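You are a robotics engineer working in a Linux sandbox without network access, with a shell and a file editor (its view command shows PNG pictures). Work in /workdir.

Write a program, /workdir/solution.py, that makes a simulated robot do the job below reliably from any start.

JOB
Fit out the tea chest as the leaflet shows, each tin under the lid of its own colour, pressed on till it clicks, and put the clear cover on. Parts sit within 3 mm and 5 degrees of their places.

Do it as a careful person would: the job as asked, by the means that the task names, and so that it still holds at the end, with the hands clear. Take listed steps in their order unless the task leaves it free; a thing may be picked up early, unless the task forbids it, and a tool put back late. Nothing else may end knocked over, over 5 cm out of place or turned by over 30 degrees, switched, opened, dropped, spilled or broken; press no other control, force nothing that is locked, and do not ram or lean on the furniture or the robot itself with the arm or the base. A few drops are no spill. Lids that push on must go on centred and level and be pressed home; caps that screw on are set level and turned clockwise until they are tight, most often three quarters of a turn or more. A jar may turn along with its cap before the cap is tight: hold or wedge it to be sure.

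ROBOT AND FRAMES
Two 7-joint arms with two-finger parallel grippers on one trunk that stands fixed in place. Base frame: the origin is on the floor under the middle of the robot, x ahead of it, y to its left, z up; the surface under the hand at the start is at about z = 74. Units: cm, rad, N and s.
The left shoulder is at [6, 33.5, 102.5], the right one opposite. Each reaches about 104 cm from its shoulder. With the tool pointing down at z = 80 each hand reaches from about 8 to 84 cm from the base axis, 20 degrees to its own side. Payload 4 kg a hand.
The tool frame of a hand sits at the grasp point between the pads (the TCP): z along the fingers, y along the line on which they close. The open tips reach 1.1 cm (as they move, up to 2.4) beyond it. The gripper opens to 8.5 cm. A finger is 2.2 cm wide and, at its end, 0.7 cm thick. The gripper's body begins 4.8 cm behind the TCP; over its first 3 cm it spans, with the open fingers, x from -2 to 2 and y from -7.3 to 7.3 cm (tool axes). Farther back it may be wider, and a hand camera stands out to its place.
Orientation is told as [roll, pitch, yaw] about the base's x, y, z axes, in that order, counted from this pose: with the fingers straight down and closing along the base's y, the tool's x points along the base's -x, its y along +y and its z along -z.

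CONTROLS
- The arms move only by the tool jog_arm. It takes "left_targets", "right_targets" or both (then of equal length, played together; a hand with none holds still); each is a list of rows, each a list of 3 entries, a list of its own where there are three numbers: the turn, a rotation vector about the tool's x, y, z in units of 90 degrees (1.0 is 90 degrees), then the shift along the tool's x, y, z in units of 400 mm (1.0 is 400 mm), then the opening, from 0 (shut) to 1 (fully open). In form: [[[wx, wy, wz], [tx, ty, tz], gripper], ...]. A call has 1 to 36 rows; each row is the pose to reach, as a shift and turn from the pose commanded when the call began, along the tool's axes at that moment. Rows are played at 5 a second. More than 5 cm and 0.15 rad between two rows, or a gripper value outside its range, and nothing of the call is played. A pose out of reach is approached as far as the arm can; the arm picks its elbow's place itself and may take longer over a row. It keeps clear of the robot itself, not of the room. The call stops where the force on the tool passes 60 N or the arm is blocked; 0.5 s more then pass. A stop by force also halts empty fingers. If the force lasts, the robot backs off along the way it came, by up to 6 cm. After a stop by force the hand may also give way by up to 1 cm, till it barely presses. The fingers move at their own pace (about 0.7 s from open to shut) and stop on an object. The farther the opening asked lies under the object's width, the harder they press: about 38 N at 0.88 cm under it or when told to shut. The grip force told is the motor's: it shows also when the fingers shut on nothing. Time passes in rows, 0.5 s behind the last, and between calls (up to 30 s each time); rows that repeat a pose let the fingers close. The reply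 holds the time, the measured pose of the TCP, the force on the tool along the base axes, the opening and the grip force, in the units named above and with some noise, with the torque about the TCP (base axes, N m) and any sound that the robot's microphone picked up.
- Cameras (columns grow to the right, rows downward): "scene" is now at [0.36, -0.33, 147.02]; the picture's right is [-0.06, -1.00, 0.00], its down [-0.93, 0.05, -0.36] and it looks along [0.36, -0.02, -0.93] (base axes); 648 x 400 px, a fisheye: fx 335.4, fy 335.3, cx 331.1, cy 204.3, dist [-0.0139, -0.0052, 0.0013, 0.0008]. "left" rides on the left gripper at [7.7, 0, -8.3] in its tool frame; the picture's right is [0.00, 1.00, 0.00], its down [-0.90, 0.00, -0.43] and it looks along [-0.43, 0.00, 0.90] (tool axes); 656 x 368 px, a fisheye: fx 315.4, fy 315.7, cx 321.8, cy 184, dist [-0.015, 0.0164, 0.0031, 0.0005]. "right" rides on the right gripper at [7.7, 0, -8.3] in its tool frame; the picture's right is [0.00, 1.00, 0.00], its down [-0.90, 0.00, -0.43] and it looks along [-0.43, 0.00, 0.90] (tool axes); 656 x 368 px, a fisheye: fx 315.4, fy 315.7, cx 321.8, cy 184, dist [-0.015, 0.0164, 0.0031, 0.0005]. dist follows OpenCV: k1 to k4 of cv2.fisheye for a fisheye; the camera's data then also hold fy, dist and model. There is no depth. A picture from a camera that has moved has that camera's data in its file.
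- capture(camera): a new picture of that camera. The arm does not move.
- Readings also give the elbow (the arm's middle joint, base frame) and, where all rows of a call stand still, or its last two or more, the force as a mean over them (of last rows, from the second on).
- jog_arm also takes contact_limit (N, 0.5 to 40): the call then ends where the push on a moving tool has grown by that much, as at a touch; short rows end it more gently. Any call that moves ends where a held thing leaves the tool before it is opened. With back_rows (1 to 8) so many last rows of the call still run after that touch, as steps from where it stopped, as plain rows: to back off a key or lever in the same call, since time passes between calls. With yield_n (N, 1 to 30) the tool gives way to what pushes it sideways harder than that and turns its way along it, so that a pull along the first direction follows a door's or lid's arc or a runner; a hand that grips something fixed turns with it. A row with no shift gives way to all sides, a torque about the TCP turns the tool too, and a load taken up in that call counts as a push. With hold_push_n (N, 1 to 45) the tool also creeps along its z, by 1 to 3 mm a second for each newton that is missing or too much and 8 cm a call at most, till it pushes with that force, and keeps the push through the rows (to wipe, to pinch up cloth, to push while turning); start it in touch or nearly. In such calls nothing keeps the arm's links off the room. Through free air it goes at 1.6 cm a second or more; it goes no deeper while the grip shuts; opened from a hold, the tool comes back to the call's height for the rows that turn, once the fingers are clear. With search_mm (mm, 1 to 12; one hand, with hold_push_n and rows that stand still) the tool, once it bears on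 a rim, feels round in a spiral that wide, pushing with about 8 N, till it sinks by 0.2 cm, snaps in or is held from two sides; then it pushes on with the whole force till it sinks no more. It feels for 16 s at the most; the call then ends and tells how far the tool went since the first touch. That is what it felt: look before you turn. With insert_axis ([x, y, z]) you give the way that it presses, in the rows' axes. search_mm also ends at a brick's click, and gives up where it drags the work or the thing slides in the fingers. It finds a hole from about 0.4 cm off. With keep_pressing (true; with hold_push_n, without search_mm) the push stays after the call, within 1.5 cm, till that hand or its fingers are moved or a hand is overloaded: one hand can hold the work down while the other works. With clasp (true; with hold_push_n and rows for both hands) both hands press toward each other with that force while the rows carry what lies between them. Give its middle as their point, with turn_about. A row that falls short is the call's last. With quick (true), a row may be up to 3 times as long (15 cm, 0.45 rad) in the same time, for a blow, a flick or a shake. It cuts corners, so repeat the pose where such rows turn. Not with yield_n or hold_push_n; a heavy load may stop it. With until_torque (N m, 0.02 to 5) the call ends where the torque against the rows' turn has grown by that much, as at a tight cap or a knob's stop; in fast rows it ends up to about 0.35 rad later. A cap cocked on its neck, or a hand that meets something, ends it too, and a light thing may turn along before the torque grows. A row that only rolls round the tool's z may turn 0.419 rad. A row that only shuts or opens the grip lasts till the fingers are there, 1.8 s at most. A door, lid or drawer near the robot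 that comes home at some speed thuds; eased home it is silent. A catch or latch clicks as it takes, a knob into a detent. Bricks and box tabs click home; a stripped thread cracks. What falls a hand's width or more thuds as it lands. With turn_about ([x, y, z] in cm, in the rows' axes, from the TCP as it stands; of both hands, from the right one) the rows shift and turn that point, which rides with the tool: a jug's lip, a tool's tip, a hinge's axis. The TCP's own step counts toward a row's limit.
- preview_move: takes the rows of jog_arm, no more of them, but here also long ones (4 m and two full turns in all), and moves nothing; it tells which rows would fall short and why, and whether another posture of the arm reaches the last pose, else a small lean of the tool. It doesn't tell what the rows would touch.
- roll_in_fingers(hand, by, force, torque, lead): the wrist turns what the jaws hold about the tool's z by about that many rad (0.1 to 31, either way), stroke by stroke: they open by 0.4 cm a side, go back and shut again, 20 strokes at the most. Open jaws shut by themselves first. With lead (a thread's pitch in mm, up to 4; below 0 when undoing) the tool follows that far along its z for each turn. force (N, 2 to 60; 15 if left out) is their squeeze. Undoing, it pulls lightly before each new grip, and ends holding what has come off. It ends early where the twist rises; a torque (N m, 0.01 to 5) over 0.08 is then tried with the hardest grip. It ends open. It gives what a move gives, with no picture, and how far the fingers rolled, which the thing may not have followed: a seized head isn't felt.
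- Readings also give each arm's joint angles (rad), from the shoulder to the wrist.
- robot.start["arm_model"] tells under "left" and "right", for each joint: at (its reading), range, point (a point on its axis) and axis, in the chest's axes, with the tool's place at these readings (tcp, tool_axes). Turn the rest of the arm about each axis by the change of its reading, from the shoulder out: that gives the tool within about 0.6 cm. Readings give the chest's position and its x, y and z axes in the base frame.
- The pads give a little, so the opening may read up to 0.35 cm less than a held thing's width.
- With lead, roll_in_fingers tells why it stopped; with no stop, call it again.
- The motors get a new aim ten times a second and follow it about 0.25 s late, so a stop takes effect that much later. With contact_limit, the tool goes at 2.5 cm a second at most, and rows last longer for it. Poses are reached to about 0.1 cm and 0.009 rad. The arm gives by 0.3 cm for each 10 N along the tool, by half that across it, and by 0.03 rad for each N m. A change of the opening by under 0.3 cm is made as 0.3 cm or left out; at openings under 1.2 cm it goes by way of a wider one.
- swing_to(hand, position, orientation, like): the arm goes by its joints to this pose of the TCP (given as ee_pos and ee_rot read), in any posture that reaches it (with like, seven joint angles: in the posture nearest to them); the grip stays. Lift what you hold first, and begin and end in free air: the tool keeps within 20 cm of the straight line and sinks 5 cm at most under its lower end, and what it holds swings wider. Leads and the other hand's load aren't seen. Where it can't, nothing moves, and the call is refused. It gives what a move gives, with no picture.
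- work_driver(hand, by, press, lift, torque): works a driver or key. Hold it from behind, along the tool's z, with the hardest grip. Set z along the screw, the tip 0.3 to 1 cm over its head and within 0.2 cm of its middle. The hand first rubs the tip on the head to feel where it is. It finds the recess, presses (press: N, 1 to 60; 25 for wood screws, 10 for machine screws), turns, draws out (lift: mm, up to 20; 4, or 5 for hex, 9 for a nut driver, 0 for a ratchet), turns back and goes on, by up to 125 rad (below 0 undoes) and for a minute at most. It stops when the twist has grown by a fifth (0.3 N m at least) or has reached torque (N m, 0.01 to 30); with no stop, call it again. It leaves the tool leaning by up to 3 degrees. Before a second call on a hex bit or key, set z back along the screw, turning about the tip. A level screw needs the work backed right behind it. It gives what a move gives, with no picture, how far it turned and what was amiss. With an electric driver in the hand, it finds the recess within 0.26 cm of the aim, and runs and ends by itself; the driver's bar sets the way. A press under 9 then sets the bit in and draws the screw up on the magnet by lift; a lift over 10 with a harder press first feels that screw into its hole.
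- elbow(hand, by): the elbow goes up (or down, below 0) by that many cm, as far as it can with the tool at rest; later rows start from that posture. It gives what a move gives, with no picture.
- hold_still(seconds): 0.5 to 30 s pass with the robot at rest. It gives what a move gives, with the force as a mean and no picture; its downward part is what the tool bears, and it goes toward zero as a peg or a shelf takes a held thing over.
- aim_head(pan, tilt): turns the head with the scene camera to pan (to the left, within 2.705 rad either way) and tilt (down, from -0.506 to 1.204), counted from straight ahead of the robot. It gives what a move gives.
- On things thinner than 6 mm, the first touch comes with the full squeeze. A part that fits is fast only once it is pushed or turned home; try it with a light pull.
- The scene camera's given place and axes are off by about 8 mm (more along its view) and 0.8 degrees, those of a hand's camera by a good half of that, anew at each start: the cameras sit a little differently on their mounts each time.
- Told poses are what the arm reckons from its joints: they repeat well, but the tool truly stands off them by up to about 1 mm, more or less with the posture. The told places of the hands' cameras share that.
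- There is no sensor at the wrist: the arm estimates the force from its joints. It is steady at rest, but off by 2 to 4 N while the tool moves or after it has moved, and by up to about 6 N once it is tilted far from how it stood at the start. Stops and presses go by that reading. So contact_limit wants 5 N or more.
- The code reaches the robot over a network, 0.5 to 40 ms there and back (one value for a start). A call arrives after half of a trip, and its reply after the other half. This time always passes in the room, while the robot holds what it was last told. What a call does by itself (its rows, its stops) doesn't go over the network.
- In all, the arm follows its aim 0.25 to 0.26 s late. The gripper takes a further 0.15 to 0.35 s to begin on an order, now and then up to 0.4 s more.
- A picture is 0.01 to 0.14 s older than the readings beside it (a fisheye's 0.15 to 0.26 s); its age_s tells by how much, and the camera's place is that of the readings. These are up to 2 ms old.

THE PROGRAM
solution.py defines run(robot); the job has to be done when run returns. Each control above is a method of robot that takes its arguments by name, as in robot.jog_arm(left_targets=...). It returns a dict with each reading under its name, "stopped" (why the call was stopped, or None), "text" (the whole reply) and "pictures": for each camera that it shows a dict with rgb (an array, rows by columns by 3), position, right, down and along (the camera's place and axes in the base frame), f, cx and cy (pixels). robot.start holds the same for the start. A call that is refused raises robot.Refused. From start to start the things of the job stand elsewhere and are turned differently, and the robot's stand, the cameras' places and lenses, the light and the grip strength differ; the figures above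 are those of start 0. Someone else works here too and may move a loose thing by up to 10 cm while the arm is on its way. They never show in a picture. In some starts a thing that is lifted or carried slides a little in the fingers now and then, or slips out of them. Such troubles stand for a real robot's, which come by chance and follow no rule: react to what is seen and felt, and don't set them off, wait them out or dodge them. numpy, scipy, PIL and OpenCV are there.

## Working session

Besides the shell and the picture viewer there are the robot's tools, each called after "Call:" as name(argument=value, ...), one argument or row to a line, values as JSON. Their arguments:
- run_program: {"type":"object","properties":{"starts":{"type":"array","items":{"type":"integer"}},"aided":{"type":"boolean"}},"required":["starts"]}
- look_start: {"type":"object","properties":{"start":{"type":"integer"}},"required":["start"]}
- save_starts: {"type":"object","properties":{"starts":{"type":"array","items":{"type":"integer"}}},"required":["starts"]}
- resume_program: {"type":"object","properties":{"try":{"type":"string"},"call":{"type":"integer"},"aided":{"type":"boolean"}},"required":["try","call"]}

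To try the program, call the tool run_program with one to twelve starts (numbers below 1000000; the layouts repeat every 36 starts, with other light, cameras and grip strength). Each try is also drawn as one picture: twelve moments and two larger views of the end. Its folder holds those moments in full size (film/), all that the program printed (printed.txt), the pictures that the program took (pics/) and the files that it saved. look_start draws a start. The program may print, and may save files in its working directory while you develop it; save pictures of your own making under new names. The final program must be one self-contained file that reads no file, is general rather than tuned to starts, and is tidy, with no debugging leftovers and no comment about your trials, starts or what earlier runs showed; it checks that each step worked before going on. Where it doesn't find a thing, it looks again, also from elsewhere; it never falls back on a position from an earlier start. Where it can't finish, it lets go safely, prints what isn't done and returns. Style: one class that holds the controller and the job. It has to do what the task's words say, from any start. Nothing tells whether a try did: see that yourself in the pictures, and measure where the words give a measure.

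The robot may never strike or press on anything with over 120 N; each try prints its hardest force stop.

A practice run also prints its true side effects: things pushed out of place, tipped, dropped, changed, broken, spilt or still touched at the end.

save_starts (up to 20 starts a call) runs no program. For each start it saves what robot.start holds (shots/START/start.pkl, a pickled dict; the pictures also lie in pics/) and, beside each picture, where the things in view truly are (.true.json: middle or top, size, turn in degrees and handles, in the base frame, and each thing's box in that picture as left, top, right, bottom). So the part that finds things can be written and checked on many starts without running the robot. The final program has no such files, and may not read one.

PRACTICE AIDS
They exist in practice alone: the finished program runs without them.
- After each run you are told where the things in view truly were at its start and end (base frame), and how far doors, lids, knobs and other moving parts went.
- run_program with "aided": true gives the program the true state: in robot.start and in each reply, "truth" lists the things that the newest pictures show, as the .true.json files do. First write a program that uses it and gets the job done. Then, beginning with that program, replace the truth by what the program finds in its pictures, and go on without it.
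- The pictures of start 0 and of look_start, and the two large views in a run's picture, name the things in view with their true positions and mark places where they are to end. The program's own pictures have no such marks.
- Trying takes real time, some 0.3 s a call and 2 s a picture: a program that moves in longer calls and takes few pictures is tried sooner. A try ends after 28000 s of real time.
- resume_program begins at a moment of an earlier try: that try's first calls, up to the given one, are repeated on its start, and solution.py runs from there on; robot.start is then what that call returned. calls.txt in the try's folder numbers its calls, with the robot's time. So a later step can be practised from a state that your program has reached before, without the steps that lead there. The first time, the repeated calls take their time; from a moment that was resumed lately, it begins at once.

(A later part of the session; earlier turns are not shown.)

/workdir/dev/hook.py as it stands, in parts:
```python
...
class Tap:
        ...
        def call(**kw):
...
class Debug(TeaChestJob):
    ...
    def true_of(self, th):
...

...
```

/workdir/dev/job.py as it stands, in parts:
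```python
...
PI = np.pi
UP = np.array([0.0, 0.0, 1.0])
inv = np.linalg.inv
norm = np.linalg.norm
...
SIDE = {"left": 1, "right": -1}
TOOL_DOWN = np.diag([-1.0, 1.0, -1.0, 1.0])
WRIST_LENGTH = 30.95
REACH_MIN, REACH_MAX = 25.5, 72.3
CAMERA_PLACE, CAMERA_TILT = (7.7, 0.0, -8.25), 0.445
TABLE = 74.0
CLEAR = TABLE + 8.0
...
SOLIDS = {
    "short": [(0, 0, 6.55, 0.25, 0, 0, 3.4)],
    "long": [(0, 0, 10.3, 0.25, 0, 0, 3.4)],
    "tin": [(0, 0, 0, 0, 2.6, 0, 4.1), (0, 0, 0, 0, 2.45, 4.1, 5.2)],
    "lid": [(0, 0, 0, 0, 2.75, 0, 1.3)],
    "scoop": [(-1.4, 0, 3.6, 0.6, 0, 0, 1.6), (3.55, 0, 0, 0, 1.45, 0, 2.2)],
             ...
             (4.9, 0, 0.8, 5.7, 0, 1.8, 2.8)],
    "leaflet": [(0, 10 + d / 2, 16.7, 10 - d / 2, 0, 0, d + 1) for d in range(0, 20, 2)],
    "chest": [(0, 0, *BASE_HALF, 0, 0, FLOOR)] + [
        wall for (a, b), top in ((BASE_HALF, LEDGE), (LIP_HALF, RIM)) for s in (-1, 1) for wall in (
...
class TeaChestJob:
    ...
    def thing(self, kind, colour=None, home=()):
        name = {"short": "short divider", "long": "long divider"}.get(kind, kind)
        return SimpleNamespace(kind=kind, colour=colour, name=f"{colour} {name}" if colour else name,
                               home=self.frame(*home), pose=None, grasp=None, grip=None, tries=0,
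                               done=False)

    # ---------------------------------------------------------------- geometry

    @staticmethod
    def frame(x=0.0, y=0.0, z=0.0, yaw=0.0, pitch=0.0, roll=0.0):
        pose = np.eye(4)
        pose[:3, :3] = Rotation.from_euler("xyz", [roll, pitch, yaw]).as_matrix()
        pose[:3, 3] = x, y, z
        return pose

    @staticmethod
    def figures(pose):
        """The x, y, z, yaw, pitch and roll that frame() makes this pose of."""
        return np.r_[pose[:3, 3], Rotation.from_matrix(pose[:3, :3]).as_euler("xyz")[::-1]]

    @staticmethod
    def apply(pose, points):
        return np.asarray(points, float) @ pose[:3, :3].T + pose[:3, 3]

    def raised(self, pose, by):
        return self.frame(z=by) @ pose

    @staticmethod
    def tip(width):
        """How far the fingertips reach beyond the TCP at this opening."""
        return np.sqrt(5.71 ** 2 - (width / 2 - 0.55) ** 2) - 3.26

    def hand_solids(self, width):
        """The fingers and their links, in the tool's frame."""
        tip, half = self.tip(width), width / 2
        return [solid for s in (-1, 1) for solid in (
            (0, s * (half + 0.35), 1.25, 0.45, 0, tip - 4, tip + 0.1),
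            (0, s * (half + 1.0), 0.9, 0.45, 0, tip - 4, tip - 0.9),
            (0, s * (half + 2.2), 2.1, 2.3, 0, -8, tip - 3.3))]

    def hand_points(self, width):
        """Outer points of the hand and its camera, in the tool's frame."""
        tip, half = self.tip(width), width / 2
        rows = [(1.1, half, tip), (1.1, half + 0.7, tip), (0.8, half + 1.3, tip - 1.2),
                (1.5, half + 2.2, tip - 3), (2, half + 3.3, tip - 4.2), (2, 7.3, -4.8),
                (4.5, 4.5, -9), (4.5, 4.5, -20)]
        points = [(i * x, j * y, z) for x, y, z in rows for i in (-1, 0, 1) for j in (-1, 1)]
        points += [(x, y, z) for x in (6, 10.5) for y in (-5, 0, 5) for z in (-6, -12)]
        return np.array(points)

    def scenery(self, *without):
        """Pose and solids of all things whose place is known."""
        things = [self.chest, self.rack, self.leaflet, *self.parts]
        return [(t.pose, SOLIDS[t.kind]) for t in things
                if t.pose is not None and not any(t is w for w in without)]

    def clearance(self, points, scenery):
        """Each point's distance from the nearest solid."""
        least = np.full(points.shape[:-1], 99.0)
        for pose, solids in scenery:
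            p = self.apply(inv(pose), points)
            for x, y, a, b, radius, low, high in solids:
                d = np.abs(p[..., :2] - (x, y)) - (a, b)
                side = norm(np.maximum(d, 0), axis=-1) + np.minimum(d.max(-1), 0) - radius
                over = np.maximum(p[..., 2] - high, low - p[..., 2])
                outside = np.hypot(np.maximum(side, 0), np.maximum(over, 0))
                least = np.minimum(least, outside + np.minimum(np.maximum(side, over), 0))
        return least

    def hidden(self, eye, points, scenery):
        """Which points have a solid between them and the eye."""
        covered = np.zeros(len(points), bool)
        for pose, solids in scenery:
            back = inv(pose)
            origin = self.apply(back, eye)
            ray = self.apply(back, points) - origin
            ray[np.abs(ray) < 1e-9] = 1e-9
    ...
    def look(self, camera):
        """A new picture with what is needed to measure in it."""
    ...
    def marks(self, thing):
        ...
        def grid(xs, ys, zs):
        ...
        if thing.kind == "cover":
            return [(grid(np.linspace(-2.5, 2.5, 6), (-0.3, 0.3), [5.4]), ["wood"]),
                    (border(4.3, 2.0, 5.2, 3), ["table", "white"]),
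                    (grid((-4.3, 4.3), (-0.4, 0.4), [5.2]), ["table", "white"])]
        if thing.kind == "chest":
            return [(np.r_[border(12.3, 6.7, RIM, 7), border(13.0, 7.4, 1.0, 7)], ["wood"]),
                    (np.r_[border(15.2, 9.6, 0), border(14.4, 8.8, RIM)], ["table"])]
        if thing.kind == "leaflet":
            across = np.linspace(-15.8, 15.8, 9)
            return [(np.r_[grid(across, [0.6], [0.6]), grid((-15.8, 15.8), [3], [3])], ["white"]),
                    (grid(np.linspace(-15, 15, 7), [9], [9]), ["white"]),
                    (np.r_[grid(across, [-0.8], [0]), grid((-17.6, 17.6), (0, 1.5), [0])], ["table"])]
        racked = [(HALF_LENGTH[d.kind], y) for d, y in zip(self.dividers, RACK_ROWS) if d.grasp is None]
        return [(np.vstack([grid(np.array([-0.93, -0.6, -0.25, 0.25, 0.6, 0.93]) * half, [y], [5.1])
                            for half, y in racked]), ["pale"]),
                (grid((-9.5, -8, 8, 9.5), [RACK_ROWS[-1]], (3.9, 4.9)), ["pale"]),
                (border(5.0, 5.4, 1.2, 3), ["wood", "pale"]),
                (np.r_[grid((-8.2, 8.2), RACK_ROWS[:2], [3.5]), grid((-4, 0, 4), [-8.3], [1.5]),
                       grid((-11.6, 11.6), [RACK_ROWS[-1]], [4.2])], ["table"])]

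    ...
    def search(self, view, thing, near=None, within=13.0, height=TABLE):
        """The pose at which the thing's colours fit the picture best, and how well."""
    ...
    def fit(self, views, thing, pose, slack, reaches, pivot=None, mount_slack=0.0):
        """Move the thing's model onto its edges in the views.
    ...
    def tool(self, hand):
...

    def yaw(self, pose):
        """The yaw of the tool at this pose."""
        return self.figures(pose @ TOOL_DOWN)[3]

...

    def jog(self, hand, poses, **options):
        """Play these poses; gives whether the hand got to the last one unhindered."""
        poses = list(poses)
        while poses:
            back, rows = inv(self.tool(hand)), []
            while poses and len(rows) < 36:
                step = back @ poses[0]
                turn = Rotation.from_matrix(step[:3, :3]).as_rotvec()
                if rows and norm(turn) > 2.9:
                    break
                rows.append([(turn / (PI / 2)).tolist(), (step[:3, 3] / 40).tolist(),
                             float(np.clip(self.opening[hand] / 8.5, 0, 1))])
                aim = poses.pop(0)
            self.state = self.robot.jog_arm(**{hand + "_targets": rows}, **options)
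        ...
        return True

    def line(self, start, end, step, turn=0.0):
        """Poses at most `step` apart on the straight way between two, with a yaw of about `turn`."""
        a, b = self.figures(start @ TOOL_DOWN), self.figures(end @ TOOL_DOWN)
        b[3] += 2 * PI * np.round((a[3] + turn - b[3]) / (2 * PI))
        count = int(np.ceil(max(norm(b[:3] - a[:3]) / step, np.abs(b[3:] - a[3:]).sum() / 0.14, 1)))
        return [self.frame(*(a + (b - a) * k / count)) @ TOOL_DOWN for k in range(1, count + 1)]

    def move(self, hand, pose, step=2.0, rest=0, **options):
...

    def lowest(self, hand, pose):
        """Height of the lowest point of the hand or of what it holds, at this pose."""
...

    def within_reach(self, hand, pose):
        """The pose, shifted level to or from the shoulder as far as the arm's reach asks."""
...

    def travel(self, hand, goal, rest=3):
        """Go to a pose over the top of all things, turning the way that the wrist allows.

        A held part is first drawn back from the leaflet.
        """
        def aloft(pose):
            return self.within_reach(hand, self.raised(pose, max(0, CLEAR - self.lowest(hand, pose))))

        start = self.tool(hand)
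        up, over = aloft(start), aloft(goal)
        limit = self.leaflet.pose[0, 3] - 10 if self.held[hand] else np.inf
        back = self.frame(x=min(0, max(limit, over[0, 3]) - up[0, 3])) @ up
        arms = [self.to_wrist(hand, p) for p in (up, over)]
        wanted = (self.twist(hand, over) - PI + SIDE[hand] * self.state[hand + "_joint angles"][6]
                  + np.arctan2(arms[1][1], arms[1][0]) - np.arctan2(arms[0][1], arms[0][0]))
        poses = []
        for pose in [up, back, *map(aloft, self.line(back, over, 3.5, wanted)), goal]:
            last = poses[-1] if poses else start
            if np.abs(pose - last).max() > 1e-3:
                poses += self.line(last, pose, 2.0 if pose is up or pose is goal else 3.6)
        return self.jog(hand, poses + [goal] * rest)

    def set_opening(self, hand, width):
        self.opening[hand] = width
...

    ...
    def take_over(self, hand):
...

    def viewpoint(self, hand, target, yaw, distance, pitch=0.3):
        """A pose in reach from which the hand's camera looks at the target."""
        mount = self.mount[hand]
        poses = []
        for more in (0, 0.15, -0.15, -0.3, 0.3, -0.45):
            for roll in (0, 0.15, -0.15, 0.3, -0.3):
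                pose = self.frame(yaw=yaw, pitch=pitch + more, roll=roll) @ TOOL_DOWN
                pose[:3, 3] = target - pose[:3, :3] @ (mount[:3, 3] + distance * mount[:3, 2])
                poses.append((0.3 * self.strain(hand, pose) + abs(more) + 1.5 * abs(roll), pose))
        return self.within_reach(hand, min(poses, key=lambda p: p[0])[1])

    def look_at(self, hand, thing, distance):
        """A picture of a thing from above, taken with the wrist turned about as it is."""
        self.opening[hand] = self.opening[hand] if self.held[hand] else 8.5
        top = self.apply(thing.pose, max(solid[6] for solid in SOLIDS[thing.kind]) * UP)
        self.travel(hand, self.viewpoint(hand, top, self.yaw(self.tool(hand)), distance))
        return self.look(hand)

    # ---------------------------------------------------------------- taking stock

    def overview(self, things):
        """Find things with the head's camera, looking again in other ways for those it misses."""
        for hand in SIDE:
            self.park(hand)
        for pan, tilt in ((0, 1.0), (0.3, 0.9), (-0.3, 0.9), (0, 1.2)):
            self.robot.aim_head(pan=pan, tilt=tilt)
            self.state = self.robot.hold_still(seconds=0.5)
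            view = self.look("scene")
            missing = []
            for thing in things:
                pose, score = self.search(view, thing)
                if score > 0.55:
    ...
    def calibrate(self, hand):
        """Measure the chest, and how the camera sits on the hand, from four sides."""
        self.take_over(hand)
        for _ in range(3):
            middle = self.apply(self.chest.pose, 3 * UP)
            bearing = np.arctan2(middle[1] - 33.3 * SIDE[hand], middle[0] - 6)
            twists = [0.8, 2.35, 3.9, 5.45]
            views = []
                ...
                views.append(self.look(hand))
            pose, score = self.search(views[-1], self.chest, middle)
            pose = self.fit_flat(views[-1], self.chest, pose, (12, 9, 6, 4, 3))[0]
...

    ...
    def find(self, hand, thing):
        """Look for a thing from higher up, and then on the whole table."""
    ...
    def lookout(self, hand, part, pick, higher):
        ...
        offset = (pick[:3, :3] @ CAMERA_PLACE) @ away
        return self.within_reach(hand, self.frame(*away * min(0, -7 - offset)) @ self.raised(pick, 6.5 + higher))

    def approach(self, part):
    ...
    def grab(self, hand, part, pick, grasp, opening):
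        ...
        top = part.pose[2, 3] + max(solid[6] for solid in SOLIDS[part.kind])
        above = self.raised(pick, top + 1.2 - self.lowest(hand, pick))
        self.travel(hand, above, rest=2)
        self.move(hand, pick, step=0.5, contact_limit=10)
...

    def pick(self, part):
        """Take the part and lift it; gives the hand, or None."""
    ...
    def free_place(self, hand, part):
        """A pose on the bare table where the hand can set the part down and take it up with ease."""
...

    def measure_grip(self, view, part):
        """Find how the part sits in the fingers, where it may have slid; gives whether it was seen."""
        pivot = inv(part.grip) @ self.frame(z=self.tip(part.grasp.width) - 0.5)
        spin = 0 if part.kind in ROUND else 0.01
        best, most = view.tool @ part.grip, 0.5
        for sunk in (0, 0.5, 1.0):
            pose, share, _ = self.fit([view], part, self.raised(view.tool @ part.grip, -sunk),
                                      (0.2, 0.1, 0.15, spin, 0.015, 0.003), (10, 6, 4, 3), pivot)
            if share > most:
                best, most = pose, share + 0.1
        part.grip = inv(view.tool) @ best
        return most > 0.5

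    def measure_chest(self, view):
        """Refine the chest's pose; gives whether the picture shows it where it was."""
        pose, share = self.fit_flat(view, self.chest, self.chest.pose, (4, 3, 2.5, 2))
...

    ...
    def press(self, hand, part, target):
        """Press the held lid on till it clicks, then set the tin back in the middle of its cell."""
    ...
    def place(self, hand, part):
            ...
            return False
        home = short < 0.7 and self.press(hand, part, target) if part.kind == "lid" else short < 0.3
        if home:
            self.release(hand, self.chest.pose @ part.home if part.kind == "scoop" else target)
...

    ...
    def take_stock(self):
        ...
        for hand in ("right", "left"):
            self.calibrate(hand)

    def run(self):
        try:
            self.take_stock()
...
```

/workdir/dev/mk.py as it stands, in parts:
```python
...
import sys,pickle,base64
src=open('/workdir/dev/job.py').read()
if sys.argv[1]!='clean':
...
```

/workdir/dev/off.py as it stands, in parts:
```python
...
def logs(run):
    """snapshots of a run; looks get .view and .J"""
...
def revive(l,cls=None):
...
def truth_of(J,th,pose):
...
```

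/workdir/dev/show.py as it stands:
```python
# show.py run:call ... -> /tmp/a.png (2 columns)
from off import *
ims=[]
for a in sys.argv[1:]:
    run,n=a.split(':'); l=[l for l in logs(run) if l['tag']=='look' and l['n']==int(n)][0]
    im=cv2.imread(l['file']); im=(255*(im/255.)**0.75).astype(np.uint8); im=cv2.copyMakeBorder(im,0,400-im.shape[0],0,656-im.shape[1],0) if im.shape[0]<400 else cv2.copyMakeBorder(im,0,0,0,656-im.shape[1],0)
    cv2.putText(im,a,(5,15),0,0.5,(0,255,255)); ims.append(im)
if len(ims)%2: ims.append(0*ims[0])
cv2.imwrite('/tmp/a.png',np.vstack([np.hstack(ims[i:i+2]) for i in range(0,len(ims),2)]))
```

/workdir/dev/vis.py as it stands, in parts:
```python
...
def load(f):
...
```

View /tmp/a.png

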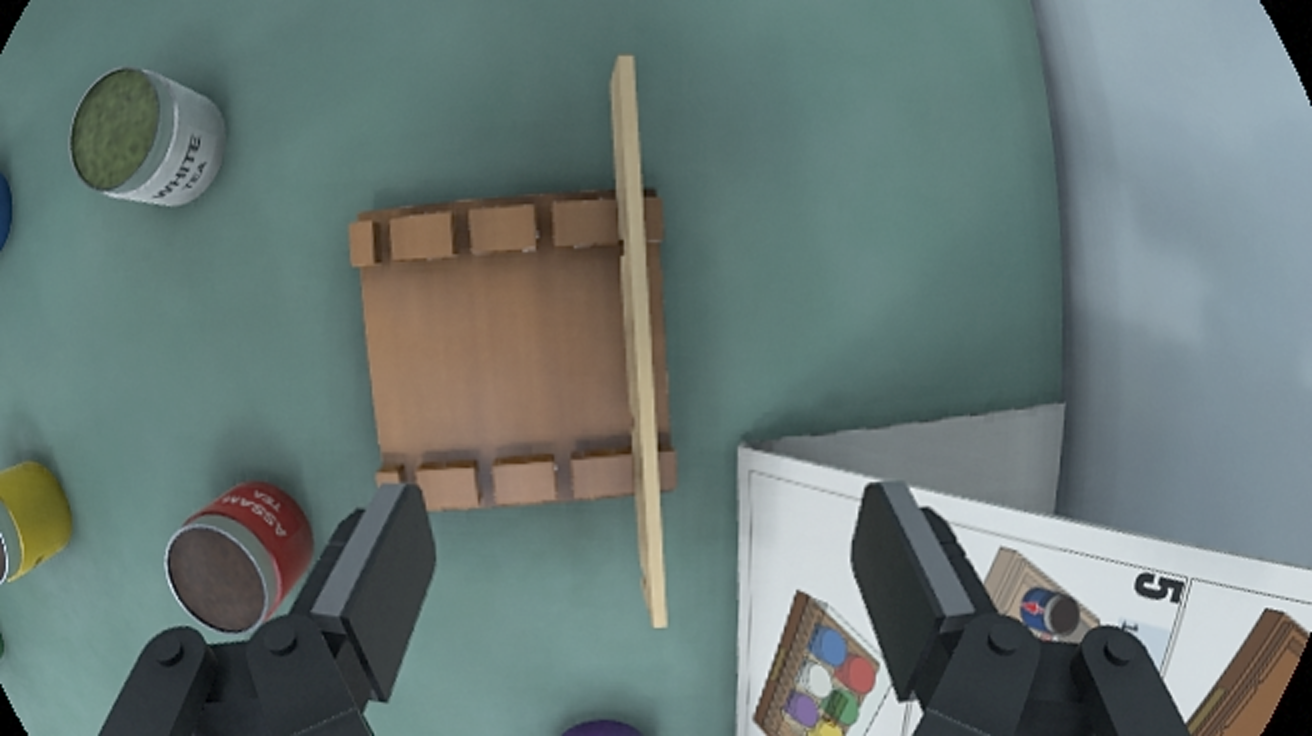

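```bash
cd /workdir
sed -n '/=== short divider (call 39/,/=== short divider (call 69/p' runs/014_start4/log.txt | grep -E "fit short|grip|lower|fit chest" | head -12 | cut -c1-190;  sed -n '/=== long/,/=== red tin/p' runs/014_start4/log.txt | grep -E "fit long|grip|lower|fit chest" | head -12| cut -c1-190; grep -B3 "grip" runs/014_start5/log.txt | grep -A3 -B0 -E "fit (blue|white) tin|fit white lid" | grep -v "^--" | cut -c1-150 | head -12
```

```text
    fit short divider 1.00 (74.03 22.78 75.80 | -90.5 0.0 0.0) err[-0.07 -0.02  0.  ] -0.5deg
    fit short divider 1.00 (74.03 22.78 75.80 | -90.5 0.0 0.0) err[-0.07 -0.02  0.  ] -0.5deg
    fit short divider 1.00 (62.56 -3.86 80.85 | 179.6 -0.5 0.1) err[ 0.17 -0.06  0.15] -0.4deg
    fit short divider 1.00 (62.54 -3.86 80.75 | 179.6 -1.3 0.1) err[ 0.18 -0.06  0.05] -0.4deg
    fit short divider 0.50 (62.50 -3.86 79.86 | 179.6 0.1 0.1) err[ 0.1  -0.06 -0.84] -0.4deg
    grip short divider True change (-0.22 0.04 0.11 | -0.1 -0.3 -0.0)
    fit chest 0.93 (62.41 -2.97 74.00 | -90.1 0.0 0.0) err[-0.09  0.03  0.  ] -0.1deg
    fit chest 0.92 (62.41 -2.97 74.00 | -90.1 0.0 0.0) err[-0.09  0.03  0.  ] -0.1deg
  [48] t97 lower>move 3  L [62.13 -3.83 83.07] [0.002, 0.005, -3.138] F[-1.1, -0.1, 2.1] w0.48 g40.0
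  [49] t102 place>lower 21 {'contact_limit': 8} L [62.39 -3.83 80.64] [0.005, 0.007, -3.136] F[-2.7, -2.1, 1.5] w0.48 g40.4  !! stopped in row 20 (left hand): touch
    fit short divider 1.00 (35.94 -21.00 74.00 | 149.9 0.0 0.0) err[ 0.04 -0.    0.  ] -0.1deg
    fit short divider 1.00 (35.94 -21.00 74.00 | 149.9 0.0 0.0) err[ 0.04 -0.    0.  ] -0.1deg
    fit long divider 0.98 (80.01 22.75 75.80 | -90.4 0.0 0.0) err[-0.09  0.05  0.  ] -0.4deg
    fit long divider 0.98 (80.01 22.74 75.80 | -90.4 0.0 0.0) err[-0.09  0.04  0.  ] -0.4deg
    fit long divider 0.86 (62.26 -1.04 80.73 | -90.3 -0.3 -0.2) err[-0.03  0.07  0.03] -0.3deg truetilt 1
    fit long divider 0.96 (62.26 -0.99 80.30 | -90.3 0.0 -0.2) err[-0.03  0.11 -0.4 ] -0.3deg truetilt 1
    fit long divider 0.79 (62.25 -0.96 79.85 | -90.4 0.1 -0.2) err[-0.04  0.14 -0.85] -0.4deg truetilt 1
    grip long divider True change (-0.07 0.03 -0.40 | -0.2 0.3 -0.0)
    fit chest 0.98 (62.44 -2.95 74.00 | -90.0 0.0 0.0) err[-0.06  0.05  0.  ] 0.0deg
    fit chest 0.98 (62.44 -2.95 74.00 | -90.0 0.0 0.0) err[-0.06  0.05  0.  ] 0.0deg
  [93] t192 lower>move 3  L [62.39  0.89 83.63] [0.004, -0.003, -1.564] F[-4.1, 0.9, -0.1] w0.48 g40.3
  [94] t196 place>lower 21 {'contact_limit': 8} L [62.48  0.78 80.72] [-0.001, -0.003, -1.571] F[-2.6, 1.9, -0.1] w0.48 g39.6  !! stopped in row 20 (left hand): touch
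    fit long divider 1.00 (36.09 -21.22 74.00 | -119.8 0.0 0.0) err[-0.01 -0.02  0.  ] 0.2deg
    fit long divider 1.00 (36.09 -21.22 74.00 | -119.8 0.0 0.0) err[-0.01 -0.02  0.  ] 0.2deg
    fit blue tin 1.00 (54.32 10.76 80.92 | 135.3 -0.3 -0.2) err[ 0.02 -0.06  0.22]
    fit blue tin 1.00 (54.28 10.80 80.88 | 135.3 -0.8 -0.2) err[ 0.   -0.03  0.18]
    fit blue tin 0.12 (54.26 10.88 79.75 | 135.3 0.3 -0.2) err[-0.06  0.08 -0.95]
    grip blue tin True change (-0.01 0.05 0.26 | 0.0 -0.3 -0.0)
    fit white tin 0.77 (54.45 4.18 80.84 | 135.3 -1.3 -0.0) err[ 0.19 -0.16  0.34] truetilt 1
    fit white tin 0.58 (54.28 4.35 80.64 | 135.3 -1.7 -0.0) err[0.04 0.   0.14] truetilt 1
    fit white tin 0.58 (54.41 4.17 79.54 | 135.3 -0.3 0.0) err[ 0.12 -0.14 -0.96] truetilt 1
    grip white tin True change (-0.20 0.06 0.32 | -0.0 -1.0 -0.0)
    fit purple tin 1.00 (54.21 -2.20 80.99 | 134.8 -0.3 0.1) err[ 0.13 -0.1   0.19] truetilt 1
    fit white lid 0.60 (52.24 2.44 83.70 | -135.3 -0.8 0.2)
    fit white lid 0.48 (52.35 2.56 82.82 | -135.3 -0.5 0.2)
    fit white lid 0.45 (52.27 2.47 82.50 | -135.3 -0.2 0.2)
```

```bash
cd /workdir/dev && cat > t17.py <<'E'
# in-hand: prior and measured error against truth, in tool axes; chest error in the same view
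from off import *
import collections
R=collections.defaultdict(list)
for run in sys.argv[1:]:
    for l in logs(run):
        if l['tag']!='look' or l['who']!='line_up': continue
        J,v=revive(l); p=J.held[v.camera]
        if not hasattr(p,'tries'): p.tries=0
        def err():
            pose=v.tool@p.grip; r=truth_of(J,p,pose)
            return None if r is None else ((pose[:3,:3]@r[0])@v.tool[:3,:3], r[1]['tilt'])
        a=err()
        if a is None: continue
        ok=J.measure_grip(v,p); b=err(); p.pose=v.tool@p.grip; J.measure_chest(v)
        r=truth_of(J,J.chest,J.chest.pose); c=(J.chest.pose[:3,:3]@r[0])@v.tool[:3,:3]
        R[p.kind].append([*a[0],*b[0],*(a[0]-c)[:2],*(b[0]-c)[:2]])
        if np.abs(a[0]).max()>0.25 or a[1]>1 or np.abs(b[0]).max()>0.3: print(run,l['n'],p.name,'prior',a[0],'fit',b[0],'tilt',a[1],ok)
print('kind n | prior xyz, fit xyz, prior-chest xy, fit-chest xy')
for k,v in R.items(): print(k,len(v),'\n  mean',np.mean(v,0),'\n  std ',np.std(v,0))
E
python3 t17.py 013_start{1,2,4} 014_start{1,4,5,7,9} 011_start{3,6,9}
```

```text
013_start1 74 short divider prior [ 0.    0.03 -0.53] fit [-0.    0.05 -0.13] tilt 0 True
013_start4 51 short divider prior [-0.15 -0.   -0.42] fit [-0.16  0.03 -0.08] tilt 1 True
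014_start1 186 red lid prior [ 0.05 -0.02  0.21] fit [ 0.08 -0.01  0.08] tilt 2 True
014_start1 306 scoop prior [-0.06 -0.07 -0.01] fit [-0.07 -0.06 -0.03] tilt 17 True
014_start4 92 long divider prior [ 0.04 -0.06 -0.01] fit [ 0.11 -0.03  0.4 ] tilt 1 True
014_start4 108 long divider prior [ 0.03  0.03 -0.2 ] fit [ 0.05  0.04 -0.2 ] tilt 2 True
014_start4 341 scoop prior [ 0.09 -0.01 -0.32] fit [ 0.14  0.01 -0.19] tilt 20 True
014_start5 33 short divider prior [ 0.03 -0.02 -0.37] fit [ 0.01  0.03 -0.07] tilt 1 True
014_start5 155 white tin prior [ 0.   -0.08 -0.02] fit [ 0.25 -0.02 -0.34] tilt 1 True
014_start5 369 scoop prior [ 0.02 -0.06  0.01] fit [ 0.07 -0.05 -0.17] tilt 16 True
011_start3 63 short divider prior [ 0.19  0.01 -0.03] fit [ 0.41  0.08 -0.18] tilt 1 True
011_start3 360 scoop prior [0.02 0.   0.08] fit [ 0.1   0.02 -0.11] tilt 16 True
011_start6 383 scoop prior [-0.04 -0.02  0.05] fit [-0.04 -0.03  0.03] tilt 17 True
011_start9 354 scoop prior [-0.12  0.03  0.01] fit [-0.12  0.06  0.02] tilt 17 True
kind n | prior xyz, fit xyz, prior-chest xy, fit-chest xy
short 35 
  mean [ 0.02  0.01 -0.05 -0.01  0.05 -0.02  0.04 -0.    0.01  0.03] 
  std  [0.08 0.03 0.13 0.1  0.04 0.07 0.08 0.05 0.1  0.05]
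long 9 
  mean [-0.01 -0.01  0.    0.06  0.01  0.02 -0.02  0.02  0.05  0.04] 
  std  [0.05 0.04 0.08 0.05 0.04 0.15 0.04 0.04 0.03 0.04]
tin 40 
  mean [-0.01  0.01  0.01  0.1   0.05 -0.18  0.03 -0.02  0.14  0.02] 
  std  [0.06 0.04 0.04 0.06 0.04 0.05 0.05 0.05 0.06 0.05]
lid 18 
  mean [ 0.03 -0.01  0.03  0.04  0.    0.03  0.01  0.    0.02  0.02] 
  std  [0.05 0.03 0.05 0.04 0.04 0.03 0.05 0.06 0.05 0.05]
scoop 6 
  mean [-0.02 -0.02 -0.03  0.01 -0.01 -0.07 -0.05  0.02 -0.02  0.03] 
  std  [0.07 0.04 0.13 0.1  0.04 0.09 0.07 0.05 0.1  0.06]
cover 5 
  mean [ 0.05 -0.   -0.02  0.03 -0.01  0.04  0.01 -0.01 -0.01 -0.01] 
  std  [0.06 0.03 0.03 0.06 0.02 0.09 0.05 0.03 0.02 0.03]
```

```bash
cd /workdir/dev && cp job.py job_v2.py && python3 - <<'E'
s=open('job.py').read()
def rep(a,b,n=1):
    global s
    assert s.count(a)==n,(a,s.count(a)); s=s.replace(a,b)
def between(a,b,new):
    global s
    i=s.index(a); j=s.index(b,i); s=s[:i]+new+s[j:]
rep('''    "leaflet": [(0, 10 + d / 2, 16.7, 10 - d / 2, 0, 0, d + 1) for d in range(0, 20, 2)],
''','''    "leaflet": [(0, 8.5 + d / 2, 21, 8.5 - d / 2, 0, 0, 1.75 * (d + 1)) for d in range(15)],
''')
between('    def hand_points(self, width):','    def scenery(','''    def hand_points(self, width):
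        """Outer points of the hand and its camera, in the tool's frame."""
        tip, half = self.tip(width), width / 2
        fingers = [(x, s * (half + y), tip - back) for x in np.linspace(-1.1, 1.1, 5) for s in (-1, 1)
                   for back, thick in ((0, 0.7), (0.6, 0.9), (1.2, 1.3), (2.1, 1.7), (3, 2.2))
                   for y in (0, thick)]
        rows = [(0, 2, half + 3.3, tip - 4.2), (0, 2, 7.3, -4.8), (0, 2, 7.3, -7.8),
                *((0, 4.5, 4.5, z) for z in (-9, -12.5, -16, -20)),
                *((8.25, 2.25, 5, z) for z in (-6, -9, -12))]
        body = [(x + i * a, j * b, z) for x, a, b, z in rows for i in (-1, 0, 1) for j in (-1, 0, 1)
                if j or z < -4.5]
        return np.array(fingers + body)

    @staticmethod
    def skin(solids, spacing):
        """Points spread over the faces of solids: place, outward normal, area, number of the solid."""
        def steps(half):
            count = int(np.ceil(2 * half / spacing))
            return ((np.arange(count) + 0.5) * 2 / count - 1) * half, 2 * half / count

        rows = []
        for number, (x, y, a, b, radius, low, high) in enumerate(solids):
            middle, size = np.array([x, y, (low + high) / 2]), (a + radius, b + radius, (high - low) / 2)
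            for axis in (2,) if radius else (0, 1, 2):
                (us, du), (vs, dv) = steps(size[axis - 2]), steps(size[axis - 1])
                normal, first, second = np.roll(np.eye(3), -axis, 0)
                rows += [(*(middle + s * size[axis] * normal + u * first + v * second), *(s * normal),
                          du * dv, number) for s in (-1, 1) for u in us for v in vs
                         if not radius or np.hypot(u, v) < radius]
            if radius:
                (arcs, du), (zs, dv) = steps(PI * radius), steps(size[2])
                normals = [np.array([np.cos(t), np.sin(t), 0]) for t in arcs / radius]
                rows += [(*(middle + radius * n + z * UP), *n, du * dv, number) for n in normals for z in zs]
        return np.array(rows)

''')
rep('''            across = np.linspace(-15.8, 15.8, 9)
            return [(np.r_[grid(across, [0.6], [0.6]), grid((-15.8, 15.8), [3], [3])], ["white"]),
                    (grid(np.linspace(-15, 15, 7), [9], [9]), ["white"]),
                    (np.r_[grid(across, [-0.8], [0]), grid((-17.6, 17.6), (0, 1.5), [0])], ["table"])]
''','''            across, slope = np.linspace(-19, 19, 9), np.linspace(0.8, 3, 3)
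            return [(grid(across, [0.3], [0.5]), ["white"]), (grid(across, [-0.7], [0]), ["table"]),
                    (np.vstack([grid((-20.4, 20.4), [d], [1.73 * d]) for d in slope]), ["white"]),
                    (np.vstack([grid((-21.8, 21.8), [d], [1.73 * d]) for d in slope]), ["table"])]
''')
between('    def yaw(self, pose):','    def jog(','''    @staticmethod
    def bearings(pose):
        """A tool's x, y, z, its yaw, and its swing from straight down about the base's x and y."""
        turn = Rotation.from_matrix((pose @ TOOL_DOWN)[:3, :3])
        yaw = 2 * np.arctan2(*turn.as_quat()[2:])
        return np.r_[pose[:3, 3], yaw, (turn * Rotation.from_rotvec(-yaw * UP)).as_rotvec()[:2]]

    def posed(self, bearings):
        pose = self.frame(*bearings[:4]) @ TOOL_DOWN
        pose[:3, :3] = Rotation.from_rotvec([*bearings[4:], 0]).as_matrix() @ pose[:3, :3]
        return pose

    def yaw(self, pose):
        return self.bearings(pose)[3]

    @staticmethod
    def to_wrist(hand, pose):
        """From the shoulder to the wrist, with the tool at this pose."""
        return pose[:3, 3] - WRIST_LENGTH * pose[:3, 2] - (6.0, 33.3 * SIDE[hand], 102.5)

    def forearm(self, hand, pose):
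        """The direction of the forearm, with the tool at this pose and the elbow up."""
        arm = self.to_wrist(hand, pose)
        length = norm(arm)
        fold = np.arccos(np.clip((length ** 2 + FOREARM ** 2 - UPPER_ARM ** 2) / (2 * length * FOREARM), -1, 1))
        rise = np.arcsin(arm[2] / length) - fold
        return np.r_[np.cos(rise) * arm[:2] / norm(arm[:2]), np.sin(rise)]

    def twist(self, hand, pose):
        """The tool's turn on the wrist; the last joint ends near 0 and near a full turn."""
        hinge = np.cross(self.forearm(hand, pose), pose[:3, 2])
        return np.arctan2(-hinge @ pose[:3, 0], hinge @ pose[:3, 1]) % (2 * PI)

    def strain(self, hand, pose):
        """0 for a pose that is easy to reach, and about 1 for each cm that it is out of reach."""
        length = norm(self.to_wrist(hand, pose))
        bend = np.arccos(self.forearm(hand, pose) @ pose[:3, 2])
        return (max(0, length - REACH_MAX) + max(0, REACH_MIN - length)
                + 10 * (max(0, bend - 1.95) + max(0, 0.25 - bend))
                + 10 * max(0, abs(self.twist(hand, pose) - PI) - (PI - 0.4)))

''')
rep("WRIST_LENGTH = 30.95\n","UPPER_ARM, FOREARM, WRIST_LENGTH = 42.1, 31.4, 30.95\n")
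rep('''        a, b = self.figures(start @ TOOL_DOWN), self.figures(end @ TOOL_DOWN)
''','''        a, b = self.bearings(start), self.bearings(end)
''')
rep('''        count = int(np.ceil(max(norm(b[:3] - a[:3]) / step, np.abs(b[3:] - a[3:]).sum() / 0.14, 1)))
        return [self.frame(*(a + (b - a) * k / count)) @ TOOL_DOWN for k in range(1, count + 1)]
''','''        count = int(np.ceil(max(norm((b - a)[:3]) / step, (abs((b - a)[3]) + norm((b - a)[4:])) / 0.14, 1)))
        return [self.posed(a + (b - a) * k / count) for k in range(1, count + 1)]
''')
between('    def lowest(self, hand, pose):','    def within_reach(','''    def bulk(self, hand):
        """Outer points of the hand and of what it holds, in the tool's frame."""
        points, part = self.hand_points(self.opening[hand]), self.held[hand]
        if part:
            points = np.r_[points, self.apply(part.grip, self.skin(SOLIDS[part.kind], 1.5)[:, :3])]
        return points

    def leaflet_room(self, points):
        """How far the nearest of the points is from the leaflet or from the wall behind it."""
        wall = 17 - self.apply(inv(self.leaflet.pose), points)[..., 1]
        return np.minimum(self.clearance(points, [(self.leaflet.pose, SOLIDS["leaflet"])]), wall).min(-1)

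    def off_leaflet(self, pose, points):
        """The pose, drawn back as far as it takes to keep these points of the tool off the leaflet."""
        while self.leaflet.pose is not None and self.leaflet_room(self.apply(pose, points)) < 2.2:
            pose = self.frame(x=-1) @ pose
        return pose

''')
between('    def travel(self, hand, goal, rest=3):','    def set_opening(','''    def travel(self, hand, goal, rest=3):
        """Go to a pose over the top of all things and round the leaflet, turning as the wrist allows."""
        def aloft(pose):
            lift = max(0, CLEAR - self.apply(pose, bulk)[:, 2].min())
            return self.within_reach(hand, self.raised(pose, lift))

        bulk, start = self.bulk(hand), self.tool(hand)
        up, over = aloft(start), aloft(goal)
        arms = [self.to_wrist(hand, p) for p in (up, over)]
        wanted = (self.twist(hand, over) - PI + SIDE[hand] * self.state[hand + "_joint angles"][6]
                  + np.arctan2(arms[1][1], arms[1][0]) - np.arctan2(arms[0][1], arms[0][0]))
        way = self.line(up, over, 3.5, wanted)
        if len(way) > 1:
            way = [self.off_leaflet(aloft(pose), bulk) for pose in [up, *way]]
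        poses = []
        for pose in [up, *way, over, goal]:
            last = poses[-1] if poses else start
            if np.abs(pose - last).max() > 1e-3:
                poses += self.line(last, pose, 2.0 if pose is up or pose is goal else 3.6)
        return self.jog(hand, poses + [goal] * rest)

''')
between('    def viewpoint(self','    def look_at(','''    def viewpoint(self, hand, target, yaw, distance, pitch=0.3):
        """A pose in reach from which the hand's camera looks at the target."""
        mount, bulk = self.mount[hand], self.bulk(hand)
        options = []
        for more in (0, 0.15, -0.15, -0.3, 0.3, -0.45):
            for roll in (0, 0.15, -0.15, 0.3, -0.3):
                pose = self.frame(yaw=yaw, pitch=pitch + more, roll=roll) @ TOOL_DOWN
                pose[:3, 3] = target - pose[:3, :3] @ (mount[:3, 3] + distance * mount[:3, 2])
                cramped = max(0, 2.5 - self.leaflet_room(self.apply(pose, bulk)))
                options.append((0.3 * (self.strain(hand, pose) + cramped) + abs(more) + 1.5 * abs(roll), pose))
        return self.off_leaflet(self.within_reach(hand, min(options, key=lambda o: o[0])[1]), bulk)

''')
rep('''        return self.within_reach(hand, self.frame(*away * min(0, -7 - offset)) @ self.raised(pick, 6.5 + higher))
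''','''        pose = self.frame(*away * min(0, -7 - offset)) @ self.raised(pick, 6.5 + higher)
        return self.off_leaflet(self.within_reach(hand, pose), self.bulk(hand))
''')
rep('''        above = self.raised(pick, top + 1.2 - self.lowest(hand, pick))
''','''        above = self.raised(pick, top + 1.2 - self.apply(pick, self.bulk(hand))[:, 2].min())
''')
open('job.py','w').write(s)
E
cat > t18.py <<'E'
from off import *
E=[]
for run in ['014_start1','014_start4','014_start5','014_start7','014_start2','014_start9','011_start3','011_start6']:
    L=logs(run)
    l=[l for l in L if l['tag']=='look' and l['camera']=='scene'][0]; J,v=revive(l)
    t=time.time(); p,sc=J.search(v,J.leaflet); print(run,J.figures(p)[[0,1,3]],round(sc,2),round(time.time()-t,1))
    for l in L:
        if l['tag']=='look' and l['camera']!='scene':
            J=revive({k:x for k,x in l.items() if k!='file'}); h=l['camera']; T=J.tool(h)
            assert np.abs(J.posed(J.bearings(T))-T).max()<1e-6
            arm=J.to_wrist(h,T)
            j7=SIDE[h]*J.state[h+'_joint angles'][6]
            E.append((J.twist(h,T)-PI+j7,(J.yaw(T)-np.arctan2(arm[1],arm[0]))%(2*PI)-PI+j7))
E=np.array(E); print(E.mean(0),E.std(0),np.abs(E).max(0))
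E
python3 t18.py
```

```text
014_start1 [84.    1.67 -1.61] 0.86 0.1
014_start4 [86.78 -1.17 -1.58] 0.86 0.1
014_start5 [78.83  5.87 -1.61] 0.87 0.1
014_start7 [79.5  11.12 -1.57] 0.88 0.2
014_start2 [78.3   5.87 -1.58] 0.86 0.1
014_start9 [83.18  5.72 -1.58] 0.86 0.1
011_start3 [79.12  4.15 -1.6 ] 0.92 0.1
011_start6 [80.77  5.87 -1.56] 0.74 0.1
[0.11 0.1 ] [0.26 0.24] [1.04 0.66]
```

```bash
cd /workdir/dev && cat > t18.py <<'E'
from off import *
R=[]
for run in ['014_start1','014_start4','014_start5','014_start7','014_start2','014_start9','011_start3','011_start6']:
    L=logs(run)
    for l in L:
        if l['tag']=='look' and l['camera']!='scene':
            J=revive({k:x for k,x in l.items() if k!='file'}); h=l['camera']; T=J.tool(h)
            arm=J.to_wrist(h,T); j7=SIDE[h]*J.state[h+'_joint angles'][6]
            e=J.twist(h,T)-PI+j7
            f=arm+(6.0,33.3*SIDE[h],102.5)-J.state[h+'_elbow']; f/=norm(f); hg=np.cross(f,T[:3,2])
            R.append((SIDE[h],e,np.arctan2(-hg@T[:3,0],hg@T[:3,1])%(2*PI)-PI+j7,j7,f[2],J.forearm(h,T)[2],*J.state[h+'_elbow'],*T[:3,3]))
    # head camera error
    l0=[l for l in L if l['tag']=='look' and l['camera']!='scene'][0]; J=revive({k:x for k,x in l0.items() if k!='file'}); J.truth=L[0]['truth']
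    print(run,[ (t.kind[:3],(t.pose[:3,:3]@truth_of(J,t,t.pose)[0])[:2].round(1).tolist()) for t in (J.chest,J.cover,J.scoop,J.tins['purple'],J.tins['white'])])
R=np.array(R)
for s in (1,-1): print(s,R[R[:,0]==s][:,1:3].mean(0),R[R[:,0]==s][:,1:3].std(0))
print(R[np.argsort(-np.abs(R[:,1]))[:6]])
E
python3 t18.py
```

```text
014_start1 [('che', [-0.4, 0.4]), ('cov', [-1.2, 1.1]), ('sco', [-0.7, 0.5]), ('tin', [-0.5, 0.2]), ('tin', [-0.1, -0.1])]
014_start4 [('che', [0.9, 0.4]), ('cov', [2.3, 0.0]), ('sco', [1.4, 0.4]), ('tin', [1.3, 0.7]), ('tin', [1.1, 0.7])]
014_start5 [('che', [-0.5, -0.2]), ('cov', [-1.2, 0.7]), ('sco', [-0.1, -0.1]), ('tin', [0.5, -0.2]), ('tin', [0.8, -0.4])]
014_start7 [('che', [-0.1, -0.4]), ('cov', [0.9, -0.4]), ('sco', [0.7, -0.3]), ('tin', [0.5, -0.5]), ('tin', [0.8, -0.3])]
014_start2 [('che', [-0.8, 0.1]), ('cov', [-1.3, 0.7]), ('sco', [-0.8, 0.5]), ('tin', [0.4, -0.3]), ('tin', [-0.5, -0.1])]
014_start9 [('che', [-1.2, -0.5]), ('cov', [-0.6, 0.2]), ('sco', [-0.7, -0.5]), ('tin', [-0.3, -1.1]), ('tin', [-0.3, -0.6])]
011_start3 [('che', [-0.0, -0.7]), ('cov', [-0.2, -0.2]), ('sco', [-0.1, -0.7]), ('tin', [0.8, -0.6]), ('tin', [0.9, -0.9])]
011_start6 [('che', [1.1, -0.5]), ('cov', [2.7, -0.2]), ('sco', [1.0, -0.0]), ('tin', [1.3, -0.3]), ('tin', [1.6, -0.2])]
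1 [-0.04  0.03] [0.19 0.01]
-1 [ 0.32 -0.02] [0.21 0.01]
[[ -1.     1.04  -0.04  -0.35  -0.71  -0.81  15.9  -47.18 140.91  35.14 -22.54  89.04]
 [ -1.     0.86  -0.05  -0.21  -0.75  -0.81  20.82 -39.32 141.4   37.01 -14.01  88.29]
 [ -1.     0.84  -0.02  -0.87  -0.38  -0.63  35.41 -42.31 131.1   45.73  -7.29  89.53]
 [ -1.     0.81  -0.02  -0.92  -0.36  -0.61  34.5  -43.39 131.7   45.91  -8.67  90.82]
 [ -1.     0.8   -0.05   0.06  -0.75  -0.8   21.79 -34.51 141.5   35.16  -7.81  88.27]
 [ -1.     0.79  -0.04  -0.21  -0.68  -0.76  25.29 -38.71 139.39  43.31 -12.28  88.34]]
```

```bash
cd /workdir/dev && cat > ed.py <<'E'
s=open('/workdir/dev/job.py').read()
def rep(a,b,n=1):
    global s
    assert s.count(a)==n,(a,s.count(a)); s=s.replace(a,b)
def between(a,b,new):
    global s
    assert s.count(a)==1,(a,s.count(a))
    i=s.index(a); j=s.index(b,i); s=s[:i]+new+s[j:]
def save():
    compile(s,'job.py','exec'); open('/workdir/dev/job.py','w').write(s)
E
python3 - <<'E'
from ed import *
between('    def look_at(self','    # ---------------------------------------------------------------- taking stock','''    def look_at(self, hand, thing, distance):
        """A picture of a thing from above, taken with the wrist turned about as it is."""
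        self.opening[hand] = self.opening[hand] if self.held[hand] else 8.5
        top = self.apply(thing.pose, min(max(solid[6] for solid in SOLIDS[thing.kind]), 6) * UP)
        self.travel(hand, self.viewpoint(hand, top, self.yaw(self.tool(hand)), distance))
        return self.look(hand)

    def survey(self, hand, point, distance, aside=0):
        """Pictures of a place from four sides; with `aside` it lies off the pictures' middle."""
        self.take_over(hand)
        self.opening[hand] = 8.5
        bearing = np.arctan2(point[1] - 33.3 * SIDE[hand], point[0] - 6)
        views = []
        for twist in (0.8, 2.35, 3.9, 5.45)[::1 if self.twist(hand, self.tool(hand)) < PI else -1]:
            target = self.apply(self.frame(*point, bearing + twist), (0, aside * np.sin(2 * twist), 0))
            self.travel(hand, self.viewpoint(hand, target, bearing + twist, distance, 0))
            views.append(self.look(hand))
        return views

''')
between('''        self.take_over(hand)
        for _ in range(3):
            middle =''','''            pose, score = self.search(views[-1], self.chest, middle)''','''        for _ in range(3):
            middle = self.apply(self.chest.pose, 3 * UP)
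            views = self.survey(hand, middle, 23, 6)
''')
rep('''            self.calibrate(hand)

''','''            self.calibrate(hand)
        self.find("left", self.leaflet)

''')
between('    def measure_grip(self','    def measure_chest(','''    def measure_grip(self, view, part):
        """Find how far the part has sunk or tipped in the fingers; gives whether it was seen."""
        held = view.tool @ part.grip
        tips = self.apply(view.tool, (self.tip(part.grasp.width) - 0.5) * UP)
        pivot = inv(held) @ self.frame(*tips, self.yaw(view.tool))
        best, most = held, 0.5
        for sunk in (0, 0.5, 1.0):
            pose, share, _ = self.fit([view], part, self.raised(held, -sunk),
                                      (0.015, 0.01, 0.15, 0, 0.01, 0), (10, 6, 4, 3), pivot)
            if share > most:
                best, most = pose, share + 0.15
        part.grip = inv(view.tool) @ best
        return most > 0.5

''')
save()
E
python3 t17.py 013_start{1,2,4} 014_start{1,4,5,7,9} 011_start{3,6,9}
```

```text
013_start1 74 short divider prior [ 0.    0.03 -0.53] fit [ 0.01  0.05 -0.09] tilt 0 True
013_start2 69 short divider prior [-0.1   0.02  0.05] fit [-0.11  0.03  0.62] tilt 0 True
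013_start4 51 short divider prior [-0.15 -0.   -0.42] fit [-0.15  0.02 -0.05] tilt 1 True
014_start1 186 red lid prior [ 0.05 -0.02  0.21] fit [ 0.06 -0.02  0.1 ] tilt 2 True
014_start1 306 scoop prior [-0.06 -0.07 -0.01] fit [-0.05 -0.07 -0.04] tilt 17 True
014_start4 108 long divider prior [ 0.03  0.03 -0.2 ] fit [ 0.03  0.04 -0.27] tilt 2 True
014_start4 341 scoop prior [ 0.09 -0.01 -0.32] fit [ 0.16  0.   -0.07] tilt 20 True
014_start5 33 short divider prior [ 0.03 -0.02 -0.37] fit [ 0.03  0.01 -0.02] tilt 1 True
014_start5 369 scoop prior [ 0.02 -0.06  0.01] fit [ 0.02 -0.06  0.01] tilt 16 False
011_start3 360 scoop prior [0.02 0.   0.08] fit [0.05 0.01 0.02] tilt 16 True
011_start6 383 scoop prior [-0.04 -0.02  0.05] fit [-0.04 -0.02  0.03] tilt 17 True
011_start9 354 scoop prior [-0.12  0.03  0.01] fit [-0.12  0.03  0.01] tilt 17 True
kind n | prior xyz, fit xyz, prior-chest xy, fit-chest xy
short 35 
  mean [ 0.02  0.01 -0.05  0.01  0.03  0.01  0.04 -0.    0.03  0.01] 
  std  [0.08 0.03 0.13 0.08 0.03 0.12 0.08 0.05 0.08 0.04]
long 9 
  mean [-0.01 -0.01  0.   -0.   -0.   -0.05 -0.02  0.02 -0.01  0.02] 
  std  [0.05 0.04 0.08 0.05 0.04 0.12 0.04 0.04 0.04 0.04]
tin 40 
  mean [-0.01  0.01  0.01 -0.03  0.02 -0.04  0.03 -0.02  0.01 -0.01] 
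  std  [0.06 0.04 0.04 0.06 0.04 0.06 0.05 0.05 0.06 0.05]
lid 18 
  mean [ 0.03 -0.01  0.03  0.03 -0.01  0.03  0.01  0.    0.01  0.  ] 
  std  [0.05 0.03 0.05 0.04 0.03 0.04 0.05 0.06 0.05 0.06]
scoop 6 
  mean [-0.02 -0.02 -0.03  0.   -0.02 -0.01 -0.05  0.02 -0.03  0.02] 
  std  [0.07 0.04 0.13 0.09 0.04 0.04 0.07 0.05 0.09 0.05]
cover 5 
  mean [ 0.05 -0.   -0.02  0.04 -0.    0.04  0.01 -0.01 -0.   -0.01] 
  std  [0.06 0.03 0.03 0.06 0.03 0.04 0.05 0.03 0.04 0.03]
```

```bash
cd /workdir/dev && python3 - <<'E'
from ed import *
rep('''        home = short < 0.7 and self.press(hand, part, target) if part.kind == "lid" else short < 0.3
''','''        home = short < (0.3 if part.kind in ("scoop", "cover") else 0.7)
        if home and part.kind == "lid":
            home = self.press(hand, part, target)
''')
save()
E
cat > x4.py <<'E'

class Debug(Debug):
    """drop parts on purpose and photograph them"""
    def run(self):
        self.take_stock()
        rng = np.random.default_rng(int(self.chest.pose[0, 3] * 10))
        D, T, L = self.dividers, list(self.tins.values()), list(self.lids.values())
        jobs = [(D[0], "here", 0.1), (D[1], "free", 0.5), (D[3], "chest", 0.3), (T[rng.integers(4)], "here", 0.9), (T[4], "here", 0.9), (T[5], "chest", 0.3),
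                (L[rng.integers(4)], "flip", 0), (L[4], "flip", 0), (L[5], "flip", 0), (self.scoop, "here", 1.0)]
        for part, where, tilt in jobs:
            print(f"=== {part.name} (call {self.robot.n})")
            try:
                hand = self.pick(part)
            except RuntimeError as e:
                print("Stopped", e); continue
            if not hand: continue
            tool = self.tool(hand)
            b = self.bearings(tool)
            if where == "free": b[:2] = self.free_place(hand, part)[:2, 3]
            if where == "chest": b[:2] = self.chest.pose[:2, 3] + rng.uniform(-4, 4, 2)
            if where == "here": b[:2] += rng.uniform(-1, 1, 2) - (max(0, b[0] - 68), 0)
            a = rng.uniform(0, 2 * PI) if part.kind == "tin" else b[3]
            b[4:] = tilt * np.cos(a), tilt * np.sin(a)
            if part.kind == "tin" and where == "here": b[4:] = tilt * np.sign(rng.normal()), -0.2
            goal = self.posed(b)
            if where == "flip":
                goal = self.frame(68, SIDE[hand] * rng.uniform(24, 44), 90, PI, 1.85) @ TOOL_DOWN
            goal = self.raised(goal, max(0, CLEAR - self.apply(goal, self.bulk(hand))[:, 2].min()))
            self.travel(hand, goal)
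            spot = (self.tool(hand) @ part.grip)[:3, 3]; spot[2] = TABLE + 2
            self.held[hand] = None
            self.set_opening(hand, 8.5)
            self.travel(hand, self.frame(*goal[:2, 3], 95, self.yaw(goal)) @ TOOL_DOWN if goal[0, 3] < 72 else self.raised(goal, 5))
            self.state = self.robot.hold_still(seconds=1)
            c = self.true_of(part)
            if c:
                t = min(c, key=lambda t: norm(spot - t["centre"]) - t["tilt"]); spot[:2] = np.array(t["centre"])[:2] + rng.uniform(-2, 2, 2)
            part.pose = None
            self.dropped = part.name, [p is part for p in self.parts].index(True), spot
            self.survey(hand, spot, 24)
            c = self.true_of(part)
            print("DROP", part.name, self.robot.n, where, [(t["centre"], t["tilt"]) for t in c if norm(spot - t["centre"]) < 12 and t["tilt"]][:1])
E
python3 mk.py dbg extra=/workdir/dev/x4.py; python3 -c "
import pickle;print(pickle.load(open('/workdir/shots/0/start.pkl','rb')).keys())"; head -c 600 ../shots/0/pics/000_scene.true.json
```

```text
ok 1331
dict_keys(['stopped', 'text', 'time_s', 'left_ee_pos', 'left_ee_rot', 'left_wrist_force', 'left_wrist_torque', 'left_width', 'left_finger_force', 'left_joint angles', 'left_elbow', 'right_ee_pos', 'right_ee_rot', 'right_wrist_force', 'right_wrist_torque', 'right_width', 'right_finger_force', 'right_joint angles', 'right_elbow', 'chest position', 'chest axes', 'head pan, tilt', 'pictures', 'arm_model'])
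{"time_s": 0.0, "things": [{"name": "tea chest", "centre": [50.7, 1.6, 76.1], "size": [27.3, 16.1, 4.2], "yaw": -79.0, "tilt": 0, "foot_top_z": [74.0, 78.2], "box": [252, 91, 371, 168]}, {"name": "short divider", "centre": [61.6, 26.9, 77.5], "size": [13.1, 0.5, 3.4], "yaw": -91.0, "tilt": 0, "foot_top_z": [75.8, 79.2], "box": [195, 91, 243, 105]}, {"name": "short divider", "centre": [64.6, 26.8, 77.5], "size": [13.1, 0.5, 3.4], "yaw": -91.0, "tilt": 0, "foot_top_z": [75.8, 79.2], "box": [197, 83, 243, 97]}, {"name": "short divider", "centre": [67.6, 26.8, 77.5], "size": [13.1, 0.5, 3.4], "yaw
```

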